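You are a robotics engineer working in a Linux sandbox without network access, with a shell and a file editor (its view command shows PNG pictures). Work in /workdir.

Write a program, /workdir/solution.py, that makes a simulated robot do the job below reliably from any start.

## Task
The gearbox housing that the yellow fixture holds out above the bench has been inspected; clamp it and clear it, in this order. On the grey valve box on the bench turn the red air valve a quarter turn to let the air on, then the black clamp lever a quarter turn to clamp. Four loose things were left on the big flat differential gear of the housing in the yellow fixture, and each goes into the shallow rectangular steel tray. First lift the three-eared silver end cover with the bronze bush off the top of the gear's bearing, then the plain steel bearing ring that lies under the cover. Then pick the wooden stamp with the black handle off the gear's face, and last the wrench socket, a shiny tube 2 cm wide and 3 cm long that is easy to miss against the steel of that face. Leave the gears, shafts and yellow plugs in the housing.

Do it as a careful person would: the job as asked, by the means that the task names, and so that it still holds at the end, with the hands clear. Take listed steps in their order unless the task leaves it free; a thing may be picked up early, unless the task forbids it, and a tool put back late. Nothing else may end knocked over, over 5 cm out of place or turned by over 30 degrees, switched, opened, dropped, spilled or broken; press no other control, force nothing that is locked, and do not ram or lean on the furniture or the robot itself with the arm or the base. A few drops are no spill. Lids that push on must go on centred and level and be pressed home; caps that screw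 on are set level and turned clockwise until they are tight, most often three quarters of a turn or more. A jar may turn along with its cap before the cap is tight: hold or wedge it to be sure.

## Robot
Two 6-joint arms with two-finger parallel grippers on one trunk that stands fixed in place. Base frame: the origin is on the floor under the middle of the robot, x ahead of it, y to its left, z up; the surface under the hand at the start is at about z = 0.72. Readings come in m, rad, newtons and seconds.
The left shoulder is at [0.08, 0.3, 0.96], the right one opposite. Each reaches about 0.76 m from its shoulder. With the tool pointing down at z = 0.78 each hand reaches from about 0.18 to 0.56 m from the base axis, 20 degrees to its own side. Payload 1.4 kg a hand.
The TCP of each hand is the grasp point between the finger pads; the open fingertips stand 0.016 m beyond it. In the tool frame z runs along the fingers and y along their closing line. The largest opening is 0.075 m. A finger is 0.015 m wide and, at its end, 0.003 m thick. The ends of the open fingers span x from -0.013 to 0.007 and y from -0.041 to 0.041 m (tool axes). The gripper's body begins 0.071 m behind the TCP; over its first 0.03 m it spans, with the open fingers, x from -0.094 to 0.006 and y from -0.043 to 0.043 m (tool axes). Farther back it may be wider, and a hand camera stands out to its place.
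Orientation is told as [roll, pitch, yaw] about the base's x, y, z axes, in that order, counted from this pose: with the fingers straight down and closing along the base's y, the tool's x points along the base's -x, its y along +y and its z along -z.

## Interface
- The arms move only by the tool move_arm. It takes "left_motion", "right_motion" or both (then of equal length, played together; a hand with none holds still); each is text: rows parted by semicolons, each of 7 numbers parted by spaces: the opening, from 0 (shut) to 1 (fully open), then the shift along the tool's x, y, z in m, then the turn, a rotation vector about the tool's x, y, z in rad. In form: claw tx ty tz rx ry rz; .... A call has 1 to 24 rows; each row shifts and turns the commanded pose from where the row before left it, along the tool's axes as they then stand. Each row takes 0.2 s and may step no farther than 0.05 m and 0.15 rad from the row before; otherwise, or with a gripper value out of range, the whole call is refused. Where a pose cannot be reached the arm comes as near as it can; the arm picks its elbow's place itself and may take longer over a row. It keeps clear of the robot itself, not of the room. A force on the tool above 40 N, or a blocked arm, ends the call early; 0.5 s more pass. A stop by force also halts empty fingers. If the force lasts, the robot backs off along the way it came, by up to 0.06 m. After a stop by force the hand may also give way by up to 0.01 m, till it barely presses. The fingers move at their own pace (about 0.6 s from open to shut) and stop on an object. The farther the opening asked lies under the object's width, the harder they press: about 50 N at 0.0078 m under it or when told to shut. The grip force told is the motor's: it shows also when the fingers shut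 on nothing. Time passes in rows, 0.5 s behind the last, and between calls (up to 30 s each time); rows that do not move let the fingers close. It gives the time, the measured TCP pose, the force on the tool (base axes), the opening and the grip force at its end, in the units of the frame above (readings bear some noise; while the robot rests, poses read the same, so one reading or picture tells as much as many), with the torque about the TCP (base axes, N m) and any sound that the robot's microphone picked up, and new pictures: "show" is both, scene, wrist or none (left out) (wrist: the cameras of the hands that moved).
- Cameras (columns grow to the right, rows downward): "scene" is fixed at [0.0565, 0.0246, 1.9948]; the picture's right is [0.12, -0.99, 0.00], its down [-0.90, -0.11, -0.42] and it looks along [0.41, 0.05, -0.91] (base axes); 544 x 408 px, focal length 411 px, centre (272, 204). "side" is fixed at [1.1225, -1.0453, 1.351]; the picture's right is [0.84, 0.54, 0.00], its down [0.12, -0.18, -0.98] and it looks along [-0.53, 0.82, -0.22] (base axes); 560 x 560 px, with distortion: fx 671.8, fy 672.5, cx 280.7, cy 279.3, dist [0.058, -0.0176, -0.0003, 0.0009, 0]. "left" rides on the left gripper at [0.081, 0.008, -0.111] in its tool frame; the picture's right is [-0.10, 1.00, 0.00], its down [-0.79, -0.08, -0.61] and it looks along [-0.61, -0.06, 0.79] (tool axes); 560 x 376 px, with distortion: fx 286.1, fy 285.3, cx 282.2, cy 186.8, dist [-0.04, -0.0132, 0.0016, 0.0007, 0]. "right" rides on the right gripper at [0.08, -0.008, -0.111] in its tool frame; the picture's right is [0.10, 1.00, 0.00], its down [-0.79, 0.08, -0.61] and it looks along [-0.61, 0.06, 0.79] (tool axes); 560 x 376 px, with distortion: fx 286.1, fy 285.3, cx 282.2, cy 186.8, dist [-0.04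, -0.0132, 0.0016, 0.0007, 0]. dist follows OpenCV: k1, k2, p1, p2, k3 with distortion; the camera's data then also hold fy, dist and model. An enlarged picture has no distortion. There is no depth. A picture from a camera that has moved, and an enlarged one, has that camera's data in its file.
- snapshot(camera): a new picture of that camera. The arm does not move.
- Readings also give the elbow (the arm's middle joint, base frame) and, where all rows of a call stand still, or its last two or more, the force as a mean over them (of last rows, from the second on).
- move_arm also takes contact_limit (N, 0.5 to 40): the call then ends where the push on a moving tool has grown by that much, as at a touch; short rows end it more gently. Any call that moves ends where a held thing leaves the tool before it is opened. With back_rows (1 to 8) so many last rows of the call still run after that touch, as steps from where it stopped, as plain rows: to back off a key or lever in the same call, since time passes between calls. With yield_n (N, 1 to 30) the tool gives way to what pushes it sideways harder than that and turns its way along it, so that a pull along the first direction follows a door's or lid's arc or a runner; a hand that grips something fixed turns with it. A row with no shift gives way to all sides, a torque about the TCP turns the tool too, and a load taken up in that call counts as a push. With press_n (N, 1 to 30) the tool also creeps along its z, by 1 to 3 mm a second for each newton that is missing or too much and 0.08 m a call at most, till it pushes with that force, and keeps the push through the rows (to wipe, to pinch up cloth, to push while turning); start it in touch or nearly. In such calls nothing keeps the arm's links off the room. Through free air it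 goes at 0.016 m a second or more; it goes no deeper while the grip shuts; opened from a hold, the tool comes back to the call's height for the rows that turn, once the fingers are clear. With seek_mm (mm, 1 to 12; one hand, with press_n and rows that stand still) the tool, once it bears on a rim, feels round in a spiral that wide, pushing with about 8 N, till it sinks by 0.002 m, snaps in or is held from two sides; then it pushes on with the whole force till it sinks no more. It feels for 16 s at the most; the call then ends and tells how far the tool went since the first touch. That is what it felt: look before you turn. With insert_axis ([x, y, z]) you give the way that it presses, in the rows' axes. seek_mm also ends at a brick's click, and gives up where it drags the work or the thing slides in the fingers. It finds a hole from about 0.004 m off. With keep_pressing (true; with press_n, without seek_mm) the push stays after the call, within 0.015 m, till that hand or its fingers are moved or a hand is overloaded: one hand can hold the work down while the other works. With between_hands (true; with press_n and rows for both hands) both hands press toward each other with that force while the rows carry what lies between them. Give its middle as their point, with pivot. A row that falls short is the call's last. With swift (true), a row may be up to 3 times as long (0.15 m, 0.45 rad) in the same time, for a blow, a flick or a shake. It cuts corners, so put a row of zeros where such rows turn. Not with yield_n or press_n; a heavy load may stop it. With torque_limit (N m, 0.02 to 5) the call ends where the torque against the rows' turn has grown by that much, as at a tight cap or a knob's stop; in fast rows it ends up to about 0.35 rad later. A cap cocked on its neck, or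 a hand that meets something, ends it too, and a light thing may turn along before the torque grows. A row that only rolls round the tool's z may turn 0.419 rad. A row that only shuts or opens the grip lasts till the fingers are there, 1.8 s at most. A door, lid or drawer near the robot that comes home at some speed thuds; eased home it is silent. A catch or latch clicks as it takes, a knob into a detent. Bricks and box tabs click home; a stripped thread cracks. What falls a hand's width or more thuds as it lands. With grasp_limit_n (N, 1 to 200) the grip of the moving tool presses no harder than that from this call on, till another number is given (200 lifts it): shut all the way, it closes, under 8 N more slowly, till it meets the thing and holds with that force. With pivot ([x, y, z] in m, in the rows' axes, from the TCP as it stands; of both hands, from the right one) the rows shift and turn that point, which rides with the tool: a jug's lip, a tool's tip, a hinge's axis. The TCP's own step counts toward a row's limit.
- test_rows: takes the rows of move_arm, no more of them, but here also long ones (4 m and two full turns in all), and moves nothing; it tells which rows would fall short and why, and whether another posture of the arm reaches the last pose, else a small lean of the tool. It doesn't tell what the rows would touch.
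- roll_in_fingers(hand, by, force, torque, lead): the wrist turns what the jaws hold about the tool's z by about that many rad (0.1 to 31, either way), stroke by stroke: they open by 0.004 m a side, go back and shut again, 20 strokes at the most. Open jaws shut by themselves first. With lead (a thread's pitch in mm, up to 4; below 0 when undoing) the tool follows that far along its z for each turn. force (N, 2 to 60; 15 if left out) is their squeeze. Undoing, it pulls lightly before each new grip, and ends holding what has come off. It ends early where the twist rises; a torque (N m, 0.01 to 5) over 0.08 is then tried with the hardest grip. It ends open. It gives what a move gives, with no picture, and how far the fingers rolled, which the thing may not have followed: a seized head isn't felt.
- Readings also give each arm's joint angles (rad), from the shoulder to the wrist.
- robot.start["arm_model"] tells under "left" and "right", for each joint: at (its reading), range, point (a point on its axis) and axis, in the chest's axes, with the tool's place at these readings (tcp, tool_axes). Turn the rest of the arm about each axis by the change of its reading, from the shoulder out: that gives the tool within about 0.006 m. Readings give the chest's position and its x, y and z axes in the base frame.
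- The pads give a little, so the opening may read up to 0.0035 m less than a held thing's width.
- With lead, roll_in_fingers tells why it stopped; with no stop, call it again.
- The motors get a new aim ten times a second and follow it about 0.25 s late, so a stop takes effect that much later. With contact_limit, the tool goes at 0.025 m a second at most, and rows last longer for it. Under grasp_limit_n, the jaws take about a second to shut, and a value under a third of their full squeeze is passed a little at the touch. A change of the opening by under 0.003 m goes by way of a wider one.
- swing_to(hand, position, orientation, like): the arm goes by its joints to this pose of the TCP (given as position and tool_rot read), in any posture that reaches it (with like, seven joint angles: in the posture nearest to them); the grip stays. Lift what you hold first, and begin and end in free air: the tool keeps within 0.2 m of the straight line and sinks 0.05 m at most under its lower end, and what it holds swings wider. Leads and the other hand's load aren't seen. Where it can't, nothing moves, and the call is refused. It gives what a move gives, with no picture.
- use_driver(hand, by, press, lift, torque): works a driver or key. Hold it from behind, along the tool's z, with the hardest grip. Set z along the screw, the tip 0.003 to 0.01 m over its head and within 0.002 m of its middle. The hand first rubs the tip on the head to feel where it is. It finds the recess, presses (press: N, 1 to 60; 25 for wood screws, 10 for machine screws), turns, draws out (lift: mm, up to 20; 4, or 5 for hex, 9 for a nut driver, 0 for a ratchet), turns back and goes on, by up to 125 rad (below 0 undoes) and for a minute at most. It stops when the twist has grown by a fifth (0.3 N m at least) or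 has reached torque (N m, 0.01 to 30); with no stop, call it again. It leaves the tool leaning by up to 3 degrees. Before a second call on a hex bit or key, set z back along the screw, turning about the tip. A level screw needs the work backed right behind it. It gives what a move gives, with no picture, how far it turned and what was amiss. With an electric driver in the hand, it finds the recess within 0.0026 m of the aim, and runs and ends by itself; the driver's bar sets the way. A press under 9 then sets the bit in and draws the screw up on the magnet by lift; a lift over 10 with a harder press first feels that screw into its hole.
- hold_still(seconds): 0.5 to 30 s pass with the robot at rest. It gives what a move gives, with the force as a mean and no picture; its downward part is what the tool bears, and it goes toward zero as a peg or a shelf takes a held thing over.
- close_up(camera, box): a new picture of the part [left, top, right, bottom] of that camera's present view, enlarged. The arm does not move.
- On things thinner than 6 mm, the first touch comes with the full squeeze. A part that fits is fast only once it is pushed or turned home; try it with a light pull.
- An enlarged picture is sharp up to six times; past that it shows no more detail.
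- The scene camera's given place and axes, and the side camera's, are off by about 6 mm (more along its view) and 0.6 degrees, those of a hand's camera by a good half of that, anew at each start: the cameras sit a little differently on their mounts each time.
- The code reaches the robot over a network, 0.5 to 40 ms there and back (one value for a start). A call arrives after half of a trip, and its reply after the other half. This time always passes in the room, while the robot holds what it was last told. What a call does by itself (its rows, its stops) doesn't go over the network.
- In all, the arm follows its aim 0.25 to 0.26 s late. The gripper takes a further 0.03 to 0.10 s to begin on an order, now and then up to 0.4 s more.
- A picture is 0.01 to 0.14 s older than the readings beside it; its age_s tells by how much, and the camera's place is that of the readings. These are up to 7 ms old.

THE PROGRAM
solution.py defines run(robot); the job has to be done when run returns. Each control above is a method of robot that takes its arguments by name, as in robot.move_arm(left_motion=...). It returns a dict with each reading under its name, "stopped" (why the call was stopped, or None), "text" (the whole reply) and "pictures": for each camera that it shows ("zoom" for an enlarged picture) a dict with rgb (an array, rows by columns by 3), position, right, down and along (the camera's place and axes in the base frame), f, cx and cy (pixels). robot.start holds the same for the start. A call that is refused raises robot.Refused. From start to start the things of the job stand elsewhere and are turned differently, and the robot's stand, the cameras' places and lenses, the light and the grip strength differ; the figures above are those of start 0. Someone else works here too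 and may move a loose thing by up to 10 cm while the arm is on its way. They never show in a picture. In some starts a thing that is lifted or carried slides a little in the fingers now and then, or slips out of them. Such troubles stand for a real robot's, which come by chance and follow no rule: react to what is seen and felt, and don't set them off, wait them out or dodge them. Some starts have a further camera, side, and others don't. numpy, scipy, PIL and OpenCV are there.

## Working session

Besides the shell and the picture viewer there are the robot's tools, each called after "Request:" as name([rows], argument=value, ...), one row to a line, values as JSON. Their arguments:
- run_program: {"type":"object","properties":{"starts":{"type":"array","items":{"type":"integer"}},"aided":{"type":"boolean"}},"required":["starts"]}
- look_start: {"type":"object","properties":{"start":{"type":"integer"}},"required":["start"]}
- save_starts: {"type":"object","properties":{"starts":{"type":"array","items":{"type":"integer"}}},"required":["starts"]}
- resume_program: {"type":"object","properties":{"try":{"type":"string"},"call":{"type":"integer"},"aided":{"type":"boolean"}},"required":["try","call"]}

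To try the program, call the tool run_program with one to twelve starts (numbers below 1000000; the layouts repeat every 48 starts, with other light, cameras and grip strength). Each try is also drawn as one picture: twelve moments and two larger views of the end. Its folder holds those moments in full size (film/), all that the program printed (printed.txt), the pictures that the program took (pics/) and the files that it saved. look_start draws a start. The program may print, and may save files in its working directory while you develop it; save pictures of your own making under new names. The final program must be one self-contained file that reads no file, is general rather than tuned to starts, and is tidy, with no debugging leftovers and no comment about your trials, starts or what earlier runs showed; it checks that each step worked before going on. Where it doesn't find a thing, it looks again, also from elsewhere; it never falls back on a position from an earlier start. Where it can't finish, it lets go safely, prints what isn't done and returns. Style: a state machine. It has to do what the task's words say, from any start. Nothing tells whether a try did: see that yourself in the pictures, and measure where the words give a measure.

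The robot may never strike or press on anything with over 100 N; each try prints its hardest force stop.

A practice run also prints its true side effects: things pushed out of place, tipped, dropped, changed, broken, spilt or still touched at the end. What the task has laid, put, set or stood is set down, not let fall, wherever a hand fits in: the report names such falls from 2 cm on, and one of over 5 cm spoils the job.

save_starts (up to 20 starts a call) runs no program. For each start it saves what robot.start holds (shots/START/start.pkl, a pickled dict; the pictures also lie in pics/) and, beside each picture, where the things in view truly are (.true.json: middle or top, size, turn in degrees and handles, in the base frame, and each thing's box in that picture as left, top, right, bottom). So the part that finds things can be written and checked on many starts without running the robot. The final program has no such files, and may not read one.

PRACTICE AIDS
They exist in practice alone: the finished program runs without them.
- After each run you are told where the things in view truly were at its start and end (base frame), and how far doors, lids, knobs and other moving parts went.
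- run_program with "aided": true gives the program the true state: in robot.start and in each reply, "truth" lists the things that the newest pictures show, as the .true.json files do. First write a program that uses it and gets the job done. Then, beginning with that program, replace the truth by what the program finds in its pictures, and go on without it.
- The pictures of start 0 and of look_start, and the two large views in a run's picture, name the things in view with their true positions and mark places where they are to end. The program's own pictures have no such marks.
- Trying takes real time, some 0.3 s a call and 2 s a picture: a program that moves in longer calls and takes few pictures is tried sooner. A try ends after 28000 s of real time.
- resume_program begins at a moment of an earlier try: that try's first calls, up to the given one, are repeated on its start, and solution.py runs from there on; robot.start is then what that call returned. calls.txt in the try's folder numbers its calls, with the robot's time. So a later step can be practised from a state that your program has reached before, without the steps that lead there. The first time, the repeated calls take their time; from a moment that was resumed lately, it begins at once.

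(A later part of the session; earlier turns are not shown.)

```bash
cd /workdir; cat src/50_cell*; cat src/20_shapes*; cat dev/debug.py
```

```text
# ---------------------------------------------------------------- where things are

SURE = 0.45  # the likeness from which a fallen part is taken to be itself


class Pinch(NamedTuple):
    """A place to hold a fallen part by, in millimetres about its axis, which recurs every so many degrees."""
    radius: float
    z: float
    width: float
    closing: tuple = (1, 0, 0)  # the line of the jaws: outward, round the axis, along it
    every: int = 15

    def opening(self):
        return min(self.width / 1000 + 0.024, FULL_OPENING)


@dataclass(eq=False)
class Part:
    """A loose thing to be cleared. Lengths are in metres."""
    name: str
    shape: list
    tips: float          # height of the fingertips above its foot, to take it off the gear
    opening: float       # of the jaws as they come in for that
    widths: tuple        # least and most between the jaws when they hold it so
    corner: tuple        # of the tray that it goes to
    runs_on: float       # ahead of the fingers, as it swings flat there
    rests: list          # the ways that it can lie after a fall, each a tilt and a twist in degrees
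    leans: list          # and, roughly, lean on something
    pinches: list
    place: str = 'gear'  # or 'astray', 'tray'
    thing: Thing = None  # as it was last seen
    stood: Thing = None  # as it last stood on the gear
    missed: list = field(default_factory=list)     # headings from which the hand did not get it
    searches: list = field(default_factory=list)   # whether each found it
    ruled_out: list = field(default_factory=list)  # what was mistaken for it, or could not be got at


class Cell:
    """What the cameras have shown of the work place."""

    def __init__(self, robot, hands):
        self.robot, self.hands = robot, hands
        self.cover = Part('end cover', COVER, 0.019, 0.045, (0.028, 0.033), (1, 1), 0.008,
                          [(0, 0), (180, 0), (138, 22), (138, 98)], [(22, 0), (22, 60), (158, 0), (158, 60)],
                          [Pinch(0, 25, 29), Pinch(0, 14, 54), Pinch(25, 4, 20), Pinch(24, 9.5, 19, (0, 0, 1)),
                           Pinch(41, 4, 18, (0, 1, 0), 120)])
        self.ring = Part('bearing ring', RING, -0.003, 0.075, (0.063, 0.071), (-1, -1), 0.007,
                         [(0, 0), (180, 0)], [(22, 0), (158, 0)],
                         [Pinch(30, 8, 9), Pinch(0, 8, 68.6)])
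        self.stamp = Part('stamp', STAMP, 0.041, 0.050, (0.010, 0.028), (1, -1), -0.004,
                          [(0, 0), (103, 0), (91, 90)], [(25, 0), (25, 90), (65, 0), (65, 90), (115, 90)],
                          [Pinch(0, 57, 26), Pinch(0, 31, 14)])
        self.socket = Part('socket', SOCKET, 0.011, 0.042, (0.016, 0.031), (-1, 1), 0.0,
                           [(0, 0), (85, 0)], [],
                           [Pinch(0, 14, 19), Pinch(0, 14, 28, (0, 0, 1))])
        self.parts = [self.cover, self.ring, self.stamp, self.socket]
        self.gear = self.box = self.tray = self.levers = None
        self.scene = View(robot.start['pictures']['scene'])
        self.backdrop = np.full(self.scene.rgb.shape, np.nan)

    def next_part(self):
        return next((part for part in self.parts if part.place in ('gear', 'astray')), None)

    def things_on(self, place, *but):
        return [part.thing for part in self.parts if part.thing and part.place == place and part not in but]

    def accounted_for(self, part):
        return self.things_on('tray') + part.ruled_out

    def fixed(self, shape):
        return Thing(shape, self.gear.at, self.gear.yaw)

    def in_tray(self, thing):
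        return (np.abs(self.tray.local(thing.hull())[:, :2]) < TRAY[0].half + TRAY[0].radius + 0.002).all()

    # ---- pictures

    def snapshot(self, camera):
        return View(self.robot.snapshot(camera=camera)['pictures'][camera])

    def overview(self):
        self.scene = self.snapshot('scene')
        return self.scene

    def views(self):
        """The overview, and then what each other camera shows."""
        yield self.scene
        yield from (self.snapshot(camera) for camera in self.robot.start['pictures'] if camera != 'scene')

    def close_up(self, point, radius):
        scene = self.scene
        half = radius * scene.f / np.linalg.norm(point - scene.eye) * scene.size / scene.size[1]
        corner = np.clip(scene.pixels(point) - half, 0, scene.size - 2 * half)
        box = [int(value) for value in (*corner, *(corner + 2 * half))]
        return View(self.robot.close_up(camera='scene', box=box)['pictures']['zoom'])

    def bare_detail(self):
        """The detail of the overview, with no numbers where the arms are."""
        arms = self.scene.covered(ball for hand in self.hands for ball in hand.bulk())
        return np.where(arms[..., None], np.nan, self.scene.detail())

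    def keep_backdrop(self):
        """Note how the work place looks, wherever the arms do not hide it."""
        now = self.bare_detail()
        self.backdrop = np.where(np.isnan(now), self.backdrop, now)

    def changes(self, part):
        """Spots on the bench where something of a part's size has come into the overview, the plainest first."""
        scene, now = self.scene, self.bare_detail()
        fresh = np.abs(now - self.backdrop)
        change = np.minimum(fresh, np.abs(now)) - 0.5 * cv2.dilate(np.nan_to_num(abs(self.backdrop)), np.ones((3, 3)))
        change = np.clip(np.nan_to_num(change.max(2)) - 3 * np.nanmedian(fresh), 0, 0.06)
        known = [(at + UP * 0.01, size + 0.01) for at, size in map(Thing.footprint, self.accounted_for(part))]
        change[scene.covered(known + [(point, 0.009) for point in Sketch(scene, [self.tray]).pairs[:, 0]])] = 0
        size = Thing(part.shape, UP).footprint()[1] * scene.f / np.linalg.norm(self.tray.at - scene.eye)
        change = cv2.GaussianBlur(change, (0, 0), 0.75 * size + 1)
        rows, columns = np.nonzero((change > 0.005) & (change == cv2.dilate(change, np.ones((9, 9)))))
        for pixel in np.c_[columns, rows][np.argsort(-change[rows, columns])]:
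            low, high = (scene.on_plane(pixel, z) - UP * 0.01 for z in (BENCH_Z + 0.01, FACE_Z))
            if self.fixed(BENCH).distance(low) < 0.01 < min(self.box.distance(low), self.fixed(BULGES).distance(high)):
                yield low

    # ---- finding things: each tells whether it did

    def find_box(self, view):
        found = []
        for pixel in patches(view.tint_map('red') > 0.5)[:8]:
            box = Thing(VALVE_BOX, view.on_plane(pixel, BENCH_Z + BOX_HEIGHT + 0.025) - UP * 0.025)
            things = [box, Thing(lever('red'), box.at, -90), Thing(lever('black'), box.world(BLACK_PIVOT))]
            found.append(seek(view, things, 0.035, 100, samples=5000))
        if not found:
            return False
        things, _ = max(found, key=lambda pair: pair[1].edges)
        view = self.close_up(things[0].world([0.02, -0.09, 0]), 0.16)
        (self.box, *self.levers), fit = seek(view, things, 0.02, 8, samples=10000)
        return fit.edges > 0.38

    def find_gear(self, view):
        at = np.array([0.6, 0.0, FACE_Z])
        things = [Thing(GEAR, at), Thing(RING, at + UP * SEAT), Thing(COVER[:3], at + UP * (SEAT + 0.016))]
        things, _ = seek(view, things, (0.3, 0.6), samples=40000)
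        view = self.close_up(things[0].at, 0.17)
        (gear, self.ring.thing, cover), fit = seek(view, things, 0.02, samples=4000)
        (self.cover.thing,), _ = seek(view, [Thing(COVER, cover.at)], 0.002, 60)
        (housing,), _ = seek(view, [Thing(HOUSING, gear.at, self.box.yaw)], 0.002, 10, [gear], 1000)
        self.gear = Thing(GEAR + HOUSING, gear.at, housing.yaw)
        return fit.edges > 0.25

    def find_tray(self, view):
        """Anywhere on the bench at first, and later near where it was; what lies in it has gone along."""
        old = self.tray or Thing(TRAY, [0.42, 0, BENCH_Z])
        reach, samples = (0.12, 20000) if self.tray else ((0.3, 0.6), 100000)
        (tray,), _ = seek(view, [old], reach, 90, samples=samples)
        (tray,), fit = seek(self.close_up(tray.at, 0.16), [tray], 0.015, 5, [TRUNK], 4000)
        if fit.edges < 0.48:
            return False
        self.tray = Thing(TRAY, tray.at, old.yaw + wrap(2 * (tray.yaw - old.yaw)) / 2)
        for part in self.parts:
            if part.place == 'tray':
                part.thing = part.thing.swung(old.at, self.tray.yaw - old.yaw).shifted(tray.at - old.at)
        return True

    def find_on_gear(self, part, view):
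        """Standing on the gear: where it was last, or else anywhere on the face."""
        others = self.things_on('gear', part, self.socket)
        if part is self.socket:
            at, clearness = odd_spot(view, self.gear, others)
            if clearness > 1.2:
                part.thing = part.stood = Thing(SOCKET, at)
            return clearness > 1.2

        def on_face(points):
            return np.abs(np.linalg.norm(points - self.gear.at, axis=1) - 0.078) < 0.016

        guess = part.thing
        for _ in range(2):
            if guess:
                (thing,), fit = seek(view, [guess], 0.008, 15 * (part is not self.ring), [self.gear, *others])
                if fit.edges > 0.38:
                    part.thing = part.stood = thing
                    return True
            if part is self.stamp:
                (guess,), _ = seek(view, [Thing(STAMP, self.gear.at)], 0.094, 90, samples=200000, allowed=on_face)
        return False

    def recognise(self, view, part, spot, reach):
        taken = [thing.plinth(30) for thing in self.accounted_for(part)]
        return recognise(view, part, spot, reach, [self.box, self.fixed(GEAR + BLUE_TRAY), *taken])

    def find_fallen(self, part, spots):
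        """Any way up, round the likeliest of some spots. Each has a reach, and a wide one holds more look-alikes.

        A doubtful likeness does not count while the part may still stand on the gear, and calls for a nearer look."""
        found, most = None, SURE if part.thing is part.stood and not part.searches else 0.37
        for spot, reach in spots:
            thing, score = self.recognise(self.close_up(spot, reach + 0.06), part, spot, reach)
            if score - 0.8 * reach > most:
                found, most = thing, score - 0.8 * reach
            if most > 0.55:
                break
        if found:
            part.thing, part.place = found, 'tray' if most > SURE and self.in_tray(found) else 'astray'
        return found is not None


# ---------------------------------------------------------------- shapes, in millimetres

def mark(z, radius=0.0, half=(0, 0), at=(0, 0), **more):
    """An outline that shows in pictures and takes no room."""
    return Solid(z, radius, half, at, seen='t', filled=False, **more)


BENCH_Z = 0.72
FACE_Z = 1.161
HIGH_UP = 1.1  # what is higher than this is on the housing
BOX_HEIGHT = 0.055
SEAT = 0.040

GEAR = [Solid((-30, 0), 92, seen='t'), mark(0, 82), Solid((-1, 9), (65, 62), seen='t'), mark(9, 55),
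        Solid((17, 20), 35.5, seen='fs'), Solid((20, 36), (35.5, 31), seen='ts'), Solid((9, 40), 27, seen='s')]
BOLTS = [(78, 106), (4, 115), (-46, 105), (-93, 68), (-113, -32), (-92, -74), (-41, -122), (3, -158)]
HOUSING = ([Solid((-200, -2), 111, seen=''), Solid((-20, -2), 15, (12, 0), (-117, 9), seen='', turn=-4),
            mark(-2, 104, arc=(90, 215)), mark(-2, 7, at=(-130, 9)), mark(-2, 15, at=(-129, 9), arc=(85, 265)),
            Solid((-200, -2), 1, (110, 45), (10, -120), seen='', turn=-42),
            Solid((-30, 30), 31, at=(55, -114), seen=''), Solid((30, 100), 10, at=(55, -114), seen=''),
            Solid((-30, 26), 31, at=(131, 12), seen='')]
           + [mark(-2, 4.5, at=bolt) for bolt in BOLTS]
           + [mark(-2, 9.5, at=bolt, arc=bearing(bolt) + np.array([-80, 80])) for bolt in BOLTS]
           + [Solid((-30, -2), 3, at=bolt, seen='') for bolt in BOLTS])
BULGES = ([solid for solid in HOUSING if solid.filled]
          + [Solid((-200, -2), radius, at=at, seen='')
             for radius, at in (*zip((11, 11, 10, 11, 16, 13, 16, 16), BOLTS), (113, (0, 0)), (42, (-73, 33)),
                                (15, (-130, 9)), (15, (-117, 8)))])
RING = [Solid((0, 16), 34.3, bore=(31, 25.7))]
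EARS = {angle: 40 * level(angle)[:2] for angle in (0, 120, 240)}
COVER = ([Solid((0, 8.5), 35, bore=15), Solid((8.5, 19), 27, bore=15), Solid((19, 31), 14.7, bore=11.7, tint='tan')]
         + [Solid((0, 8.5), 9, at=at, seen='ft', arc=(angle - 110, angle + 110)) for angle, at in EARS.items()]
         + [mark(z, 4.8, at=at) for at in EARS.values() for z in (0, 8.5)])
STAMP = [Solid((0, 3.5), 0, (24, 12), seen='f'), Solid((3.5, 18), 1, (24, 12), tint='tan'),
         Solid((18, 41), (7, 6.2), seen='s'), Solid((41, 54), (6.2, 12.3), seen='s'),
         Solid((54, 60), (12.3, 13), seen='s'), Solid((60, 68), (13, 8.3), seen='ts')]
SOCKET = [Solid((0, 28), 9.5)]
TRAY = [Solid((0, 25), 12, (73, 93), filled=False, seen='t'), mark(2, 6, (73, 93))]
VALVE_BOX = [Solid((-55, 0), 3, (66, 121), (25, -90)), mark(0, 0, (7.5, 40), (-31.5, -20)),
             mark(0, 0, (7.5, 45), (-31.5, -150)), Solid((-41, -11), 0, (0, 75), (-45.5, -90), filled=False)]


def lever(tint):
    return [Solid((0, 22), 10.5, seen='fs', tint=tint), Solid((14, 32), 2, (33.5, 3.5), (26, 0), tint=tint)]


FINGER_EDGES = [[(4.4, 41.2, 16.3), (4.4, 45, -8.7), (4.4, 61, -46.7)], [(4.4, 37.3, 13.3), (4.4, 42, -54.5)],
                [(1.4, 38.5, 17.3), (-1.6, 38, 16.5), (-7.6, 38, 14.3), (-19.6, 38.5, 2.3), (-32.8, 39, -12.7),
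                 (-48, 40.4, -29)], [(4.4, 45, -61.2), (4.4, 60, -60.9)]]
OPEN_FINGERS = [Wire(np.array(edge) * [1, side, 1]) for edge in FINGER_EDGES for side in (1, -1)]
FINGER_SECTIONS = [(15, -8, 3.5), (8, -14, 4.5), (0, -21, 6), (-9, -29, 7.5), (-20, -39, 12), (-32, -50, 17),
                   (-46, -62, 23.5), (-60, -70, 23.5)]  # place along the finger, upper edge, thickness
FULL_OPENING = 0.075
EMPTY = 0.0015  # the most that the jaws read when they are shut on nothing
FINGERTIP = np.array([0.0065, 0.0, 0.016])  # its lower corner
PAD = np.array([-0.002, 0.0, 0.006])
BLACK_PIVOT = np.array([0.0, -0.125, 0.0])
TRAY_WALLS = [Solid((0, 25), 1, half, at, seen='') for side in (1, -1)
              for half, at in (((2, 104), (82 * side, 0)), ((84, 2), (0, 102 * side)))]
BENCH = [Solid((-470, -441), 0, (215, 450), (-170, -275), seen='')]  # its front part, from the gear's face
BLUE_TRAY = ([Solid((-441, -423), 1, (3, 170), (-114, -59), seen='')]
             + [Solid((-441, -415), 27, at=(-67, y), seen='') for y in (61, -19, -99, -179)])
TRUNK = Thing([Solid((820, 905), 10, (125, 420), (50, 0), seen='')]
              + [Solid((905, 1010), 60, at=(70, 300 * side), seen='') for side in (1, -1)], np.zeros(3))


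# ================================================================ development logging
import time as _time, traceback as _tb
np.set_printoptions(suppress=True, linewidth=220, precision=1)
_S = {'n': 0, 'truth': {}, 't0': _time.time(), 'job': None, 'sim': 0}
_NAMES = {id(COVER): 'bearing end cover', id(RING): 'bearing outer ring', id(STAMP): 'inspection stamp', id(SOCKET): 'socket', id(TRAY): 'steel drip tray'}

def _log(*a):
    with open('log.txt', 'a') as f: print('[%5.1f]' % _S['sim'], *a, file=f)
    if a[0] in ('  SOUND',) or a[0].startswith('END'): print('[%5.1f]' % _S['sim'], *[str(x)[:150] for x in a])

def _save(view, things, tag, others=()):
    _S['n'] += 1
    s = 2 if view.size[0] == 560 else 1.5
    im = cv2.resize(view.rgb, None, fx=s, fy=s, interpolation=cv2.INTER_CUBIC)
    for u, v in np.rint((view.pixels(Sketch(view, things, others, 0, 3000).pairs[:, 0]) + .5) * s - .5).astype(int):
        im[v, max(u - 1, 0):u + 1] = (255, 0, 0)
    if view.size[0] == 560: im = im[::-1, ::-1].copy()
    cv2.putText(im, '%d %s' % (_S['n'], tag), (6, im.shape[0] - 8), 0, 0.7, (255, 255, 0), 2)
    cv2.imwrite('d%03d.jpg' % _S['n'], im[..., ::-1])
    return _S['n']

_fit = Fit.__init__
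def _f(self, *a, **k):
    _fit(self, *a, **k); _S['fit'] = self
Fit.__init__ = _f

def dip_of(a): return angles_of(a)[1]
def _tilt(t): return np.degrees(np.arccos(np.clip(t.axes[2, 2], -1, 1)))
_seek = seek
def seek(view, things, *a, **k):
    out, fit = _seek(view, things, *a, **k)
    if _S.get('quiet'): return out, fit
    name = _NAMES.get(id(things[0].shape), 'other%d' % len(things[0].shape))
    n = [_save(v, out, name) for v in [view] if (v.size[0] == 560 and name != 'steel drip tray') or v.f > 600]
    _log('  seek', name, n, 'at', out[0].at * 1000, 'yaw %.0f' % out[0].yaw, 'moved', (out[0].at - things[0].at) * 1000, 'e %.2f t %.2f' % (fit.edges, fit.tint))
    return out, fit
_rec = recognise
def recognise(view, part, spot, reach, others):
    _S['quiet'] = 1; t, e = _rec(view, part, spot, reach, others); _S['quiet'] = 0
    if t is None: return t, e
    _log('  recognise', _NAMES[id(part.shape)], _save(view, [t], 'recognise %.2f' % e), 'spot', spot * 1000, 'foot', t.footprint()[0] * 1000, 'tilt %.0f e %.2f' % (_tilt(t), e))
    return t, e
_chg = Cell.changes
def _c(self, part):
    out = list(_chg(self, part)); _S['n'] += 1; im = self.scene.rgb.copy(); im[np.isnan(self.bare_detail() - self.backdrop)] //= 2; im = cv2.resize(im, None, fx=1.5, fy=1.5)
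    for k, p in enumerate(out): cv2.putText(im, str(k), tuple(int(x) for x in self.scene.pixels(p) * 1.5), 0, 0.5, (255, 0, 0), 1)
    cv2.imwrite('d%03d.jpg' % _S['n'], im[..., ::-1]); _log('  changes', _S['n'], len(out)); return out
Cell.changes = _c

import pickle as _pk
_look = Hand.look
def _l(self):
    v = _look(self); _S['look'] = v; return v
Hand.look = _l
_odd = odd_spot
def odd_spot(*a):
    out = _odd(*a); _log('  odd_spot', out[0] * 1000, '%.2f' % out[1]); return out
_reg = Hand.register
def _err(h):
    p, r = h.pose(), h.reading()
    return (p.at - r.at) * 1000, np.degrees(rotvec(r.axes.T @ p.axes))
def _r(self, things, *a, **k):
    prior = copy.deepcopy(self.beliefs[self.site]); view = None
    try:
        view = _reg(self, things, *a, **k)
    finally:
        f = _S['fit']; v = f.sketch.view; v = v.placed(f.undone(Pose(v.eye, v.axes)))
        n = _save(v, things, 'reg %s %.2f' % (self.site, f.edges))
        now = _err(self); post = self.beliefs[self.site]; self.beliefs[self.site] = prior; old = _err(self); self.beliefs[self.site] = post
        _log('  register', self.site, n, 'e %.2f' % f.edges, 'off', now[0], now[1], 'change', now[0] - old[0], now[1] - old[1], 'q', np.degrees(post.error[:6]), post.error[6:] * 1000)
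        names = {id(globals()[k]): k for k in ('COVER', 'RING', 'STAMP', 'SOCKET', 'TRAY', 'VALVE_BOX')}
        _pk.dump(dict(n=n, site=self.site, side=self.side, jpg=cv2.imencode('.png', v.rgb)[1], f=v.f, centre=v.centre, eye=v.eye, axes=v.axes, mount=tuple(self.mount), laden=bool(self.laden),
                      reply={k: x for k, x in self.reply.items() if k.startswith(self.side)}, e=f.edges, truth=_S.get('raw'),
                      things=[(names.get(id(t.shape), 'gear' if len(t.shape) > 9 else t.shape[0].tint), t.at, t.yaw) for t in things]), open('look%03d.pkl' % n, 'wb'))
    return view
Hand.register = _r

_follow = Hand.follow
def _s(self, goals, pace, *a, **k):
    _follow(self, goals, pace, *a, **k)
    _log('  move', goals[-1].at * 1000, 'dip %.0f' % dip_of(goals[-1].axes), 'miss', (goals[-1].at - self.pose().at) * 1000, 'lag', (self.command.at - self.reading().at) * 1000, 'w %.1f' % (self.width() * 1000), 'elbow', self.reply[self.side + '_joint angles'][3])
Hand.follow = _s

_aim = Hand.aim
def _a(self, point):
    t, b = _S['sim'], point - self.pose().at; _aim(self, point)
    _log('  aim', point * 1000, 'from', b * 1000, 'to', (point - self.pose().at) * 1000, 'dip %.1f' % dip_of(self.pose().axes), 'F', self.force())
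Hand.aim = _a
Hand.force = lambda self: np.array(self.reply[self.side + '_contact_force'])

_send = Hand.send
def _se(self, rows, **k):
    try: return _send(self, rows, **k)
    finally:
        _S['sim'] = self.reply['time_s']; _S.setdefault('trace', []).append(0)
        if 'heard:' in self.reply['text']: _log('  heard', re.search('heard:.*', self.reply['text'])[0])
        if self.reply['stopped']: _log('  STOP', self.reply['stopped'])
        if 'out of reach' in self.reply['text']: _log('  STOP', re.search('out of reach.*', self.reply['text'])[0][40:])
        _r = self.reading()
        with open('moves.txt', 'a') as f: print('[%5.1f]' % _S['sim'], self.side, len(rows), 'cmd', self.command.at * 1000, 'read-cmd', (_r.at - self.command.at) * 1000, np.degrees(rotvec(_r.axes @ self.command.axes.T)), 'F', self.force(), 'T', self.reply[self.side + '_torque'], 'w %.1f' % (self.width() * 1000), np.round(self.reply[self.side + '_joint angles'], 2).tolist(), repr([l for l in self.reply['text'].split('\n') if not l.startswith(('left_', 'right_', 'chest', 'time_s', 'left joints', 'right joints'))]), file=f)
        if not np.any(rows): _log('  jaws', self.claw, self.width(), 'F', self.force())
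Hand.send = _se

class _Robot:
    def __init__(self, r): self._r = r
    def __getattr__(self, k):
        f = getattr(self._r, k)
        if k not in ('snapshot', 'close_up'): return f
        def g(**kw):
            out = f(**kw)
            _S['raw'] = out.get('truth')
            for t in out.get('truth') or []:
                if t['name'] in list(_NAMES.values()) + ['red air valve', 'black clamp lever']:
                    c = np.array(t['centre']); old = _S['truth'].get(t['name'])
                    if old is None or np.linalg.norm(c - old) > 0.0015:
                        _log('    TRUTH', t['name'], c * 1000, t.get('yaw'), 'tilt', t.get('tilt'), t.get('foot_top_z')); _S['truth'][t['name']] = c
            return out
        return g

def _grip(self, out):
    p = out.pose; cl = lambda th: 1000 * self.hand.clearance(p.at, p.axes, out.opening, th)
    _log('  plan_grip', out.part.name, 'slide', out.slide, p.at * 1000, 'heading %.0f dip %.0f merit %.1f' % (bearing(p.axes[:, 2]), dip_of(p.axes), out.merit * 1000), 'room %.1f gap %.1f' % (cl([self.cell.fixed(GEAR)] + self.cell.things_on('gear', out.part)), cl([self.cell.fixed(BULGES)])), 'q', np.round(self.hand.solve(p)[0], 2).tolist())

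def _wrap(cls, name):
    f = getattr(cls, name)
    def g(self, *a, **k):
        if name == 'close_in': _grip(self.ways, self.grip)
        if cls is Job: _log('STATE', name, getattr(self.cell.next_part(), 'name', ''), 'real %.0f' % (_time.time() - _S['t0']))
        try: out = f(self, *a, **k)
        except Trouble as e:
            _log('TROUBLE', e); raise
        if name == 'plan_place':
            p = out[0]; obs = [Thing(TRAY_WALLS, a[1].at, a[1].yaw), self.cell.box, TRUNK] + self.cell.things_on('tray')
            _log('  ' + name, p.at * 1000, np.array(angles_of(p.axes)), 'gap %.1f' % (1000 * self.hand.clearance(p.at, p.axes, a[0].opening, obs)), 'local', a[1].local(out[1].footprint()[0]) * 1000)
        if name == 'plan_pinch':
            _log('  ' + name, out.pose.at * 1000, np.array(angles_of(out.pose.axes)), 'local', a[0].thing.local(out.pose.point(PAD)) * 1000, 'opening %.0f merit %.1f' % (out.opening * 1000, out.merit * 1000))
        if name == 'plan_grip': _grip(self, out)
        return out
    g.__name__ = name
    setattr(cls, name, g)
_STATES = 'survey look_again view_levers turn_lever leave_levers view_bench meet_tray view_gear choose_grip approach close_in slide_aside lift carry lay_down check_laid withdraw recover search view_astray pinch give_up'.split()
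for _n in _STATES: _wrap(Job, _n)
for _n in ('plan_grip', 'plan_pinch', 'plan_place'): _wrap(Ways, _n)

_carry = Job.carry
def _cr(self):
    out = _carry(self)
    if self.grip.part is self.cell.socket and not _S.get('bare'):
        _S['bare'] = 1; _log('  BARE', '%.2f' % _odd(self.cell.close_up(self.cell.gear.at, 0.13), self.cell.gear, [])[1])
    return out
_cr.__name__ = 'carry'; Job.carry = _cr

_run = run
def run(robot):
    try: _run(_Robot(robot))
    except Trouble: pass
    except Exception: print(_tb.format_exc()[-500:]); _log(_tb.format_exc())
    _log('END real %.0f' % (_time.time() - _S['t0']))
```

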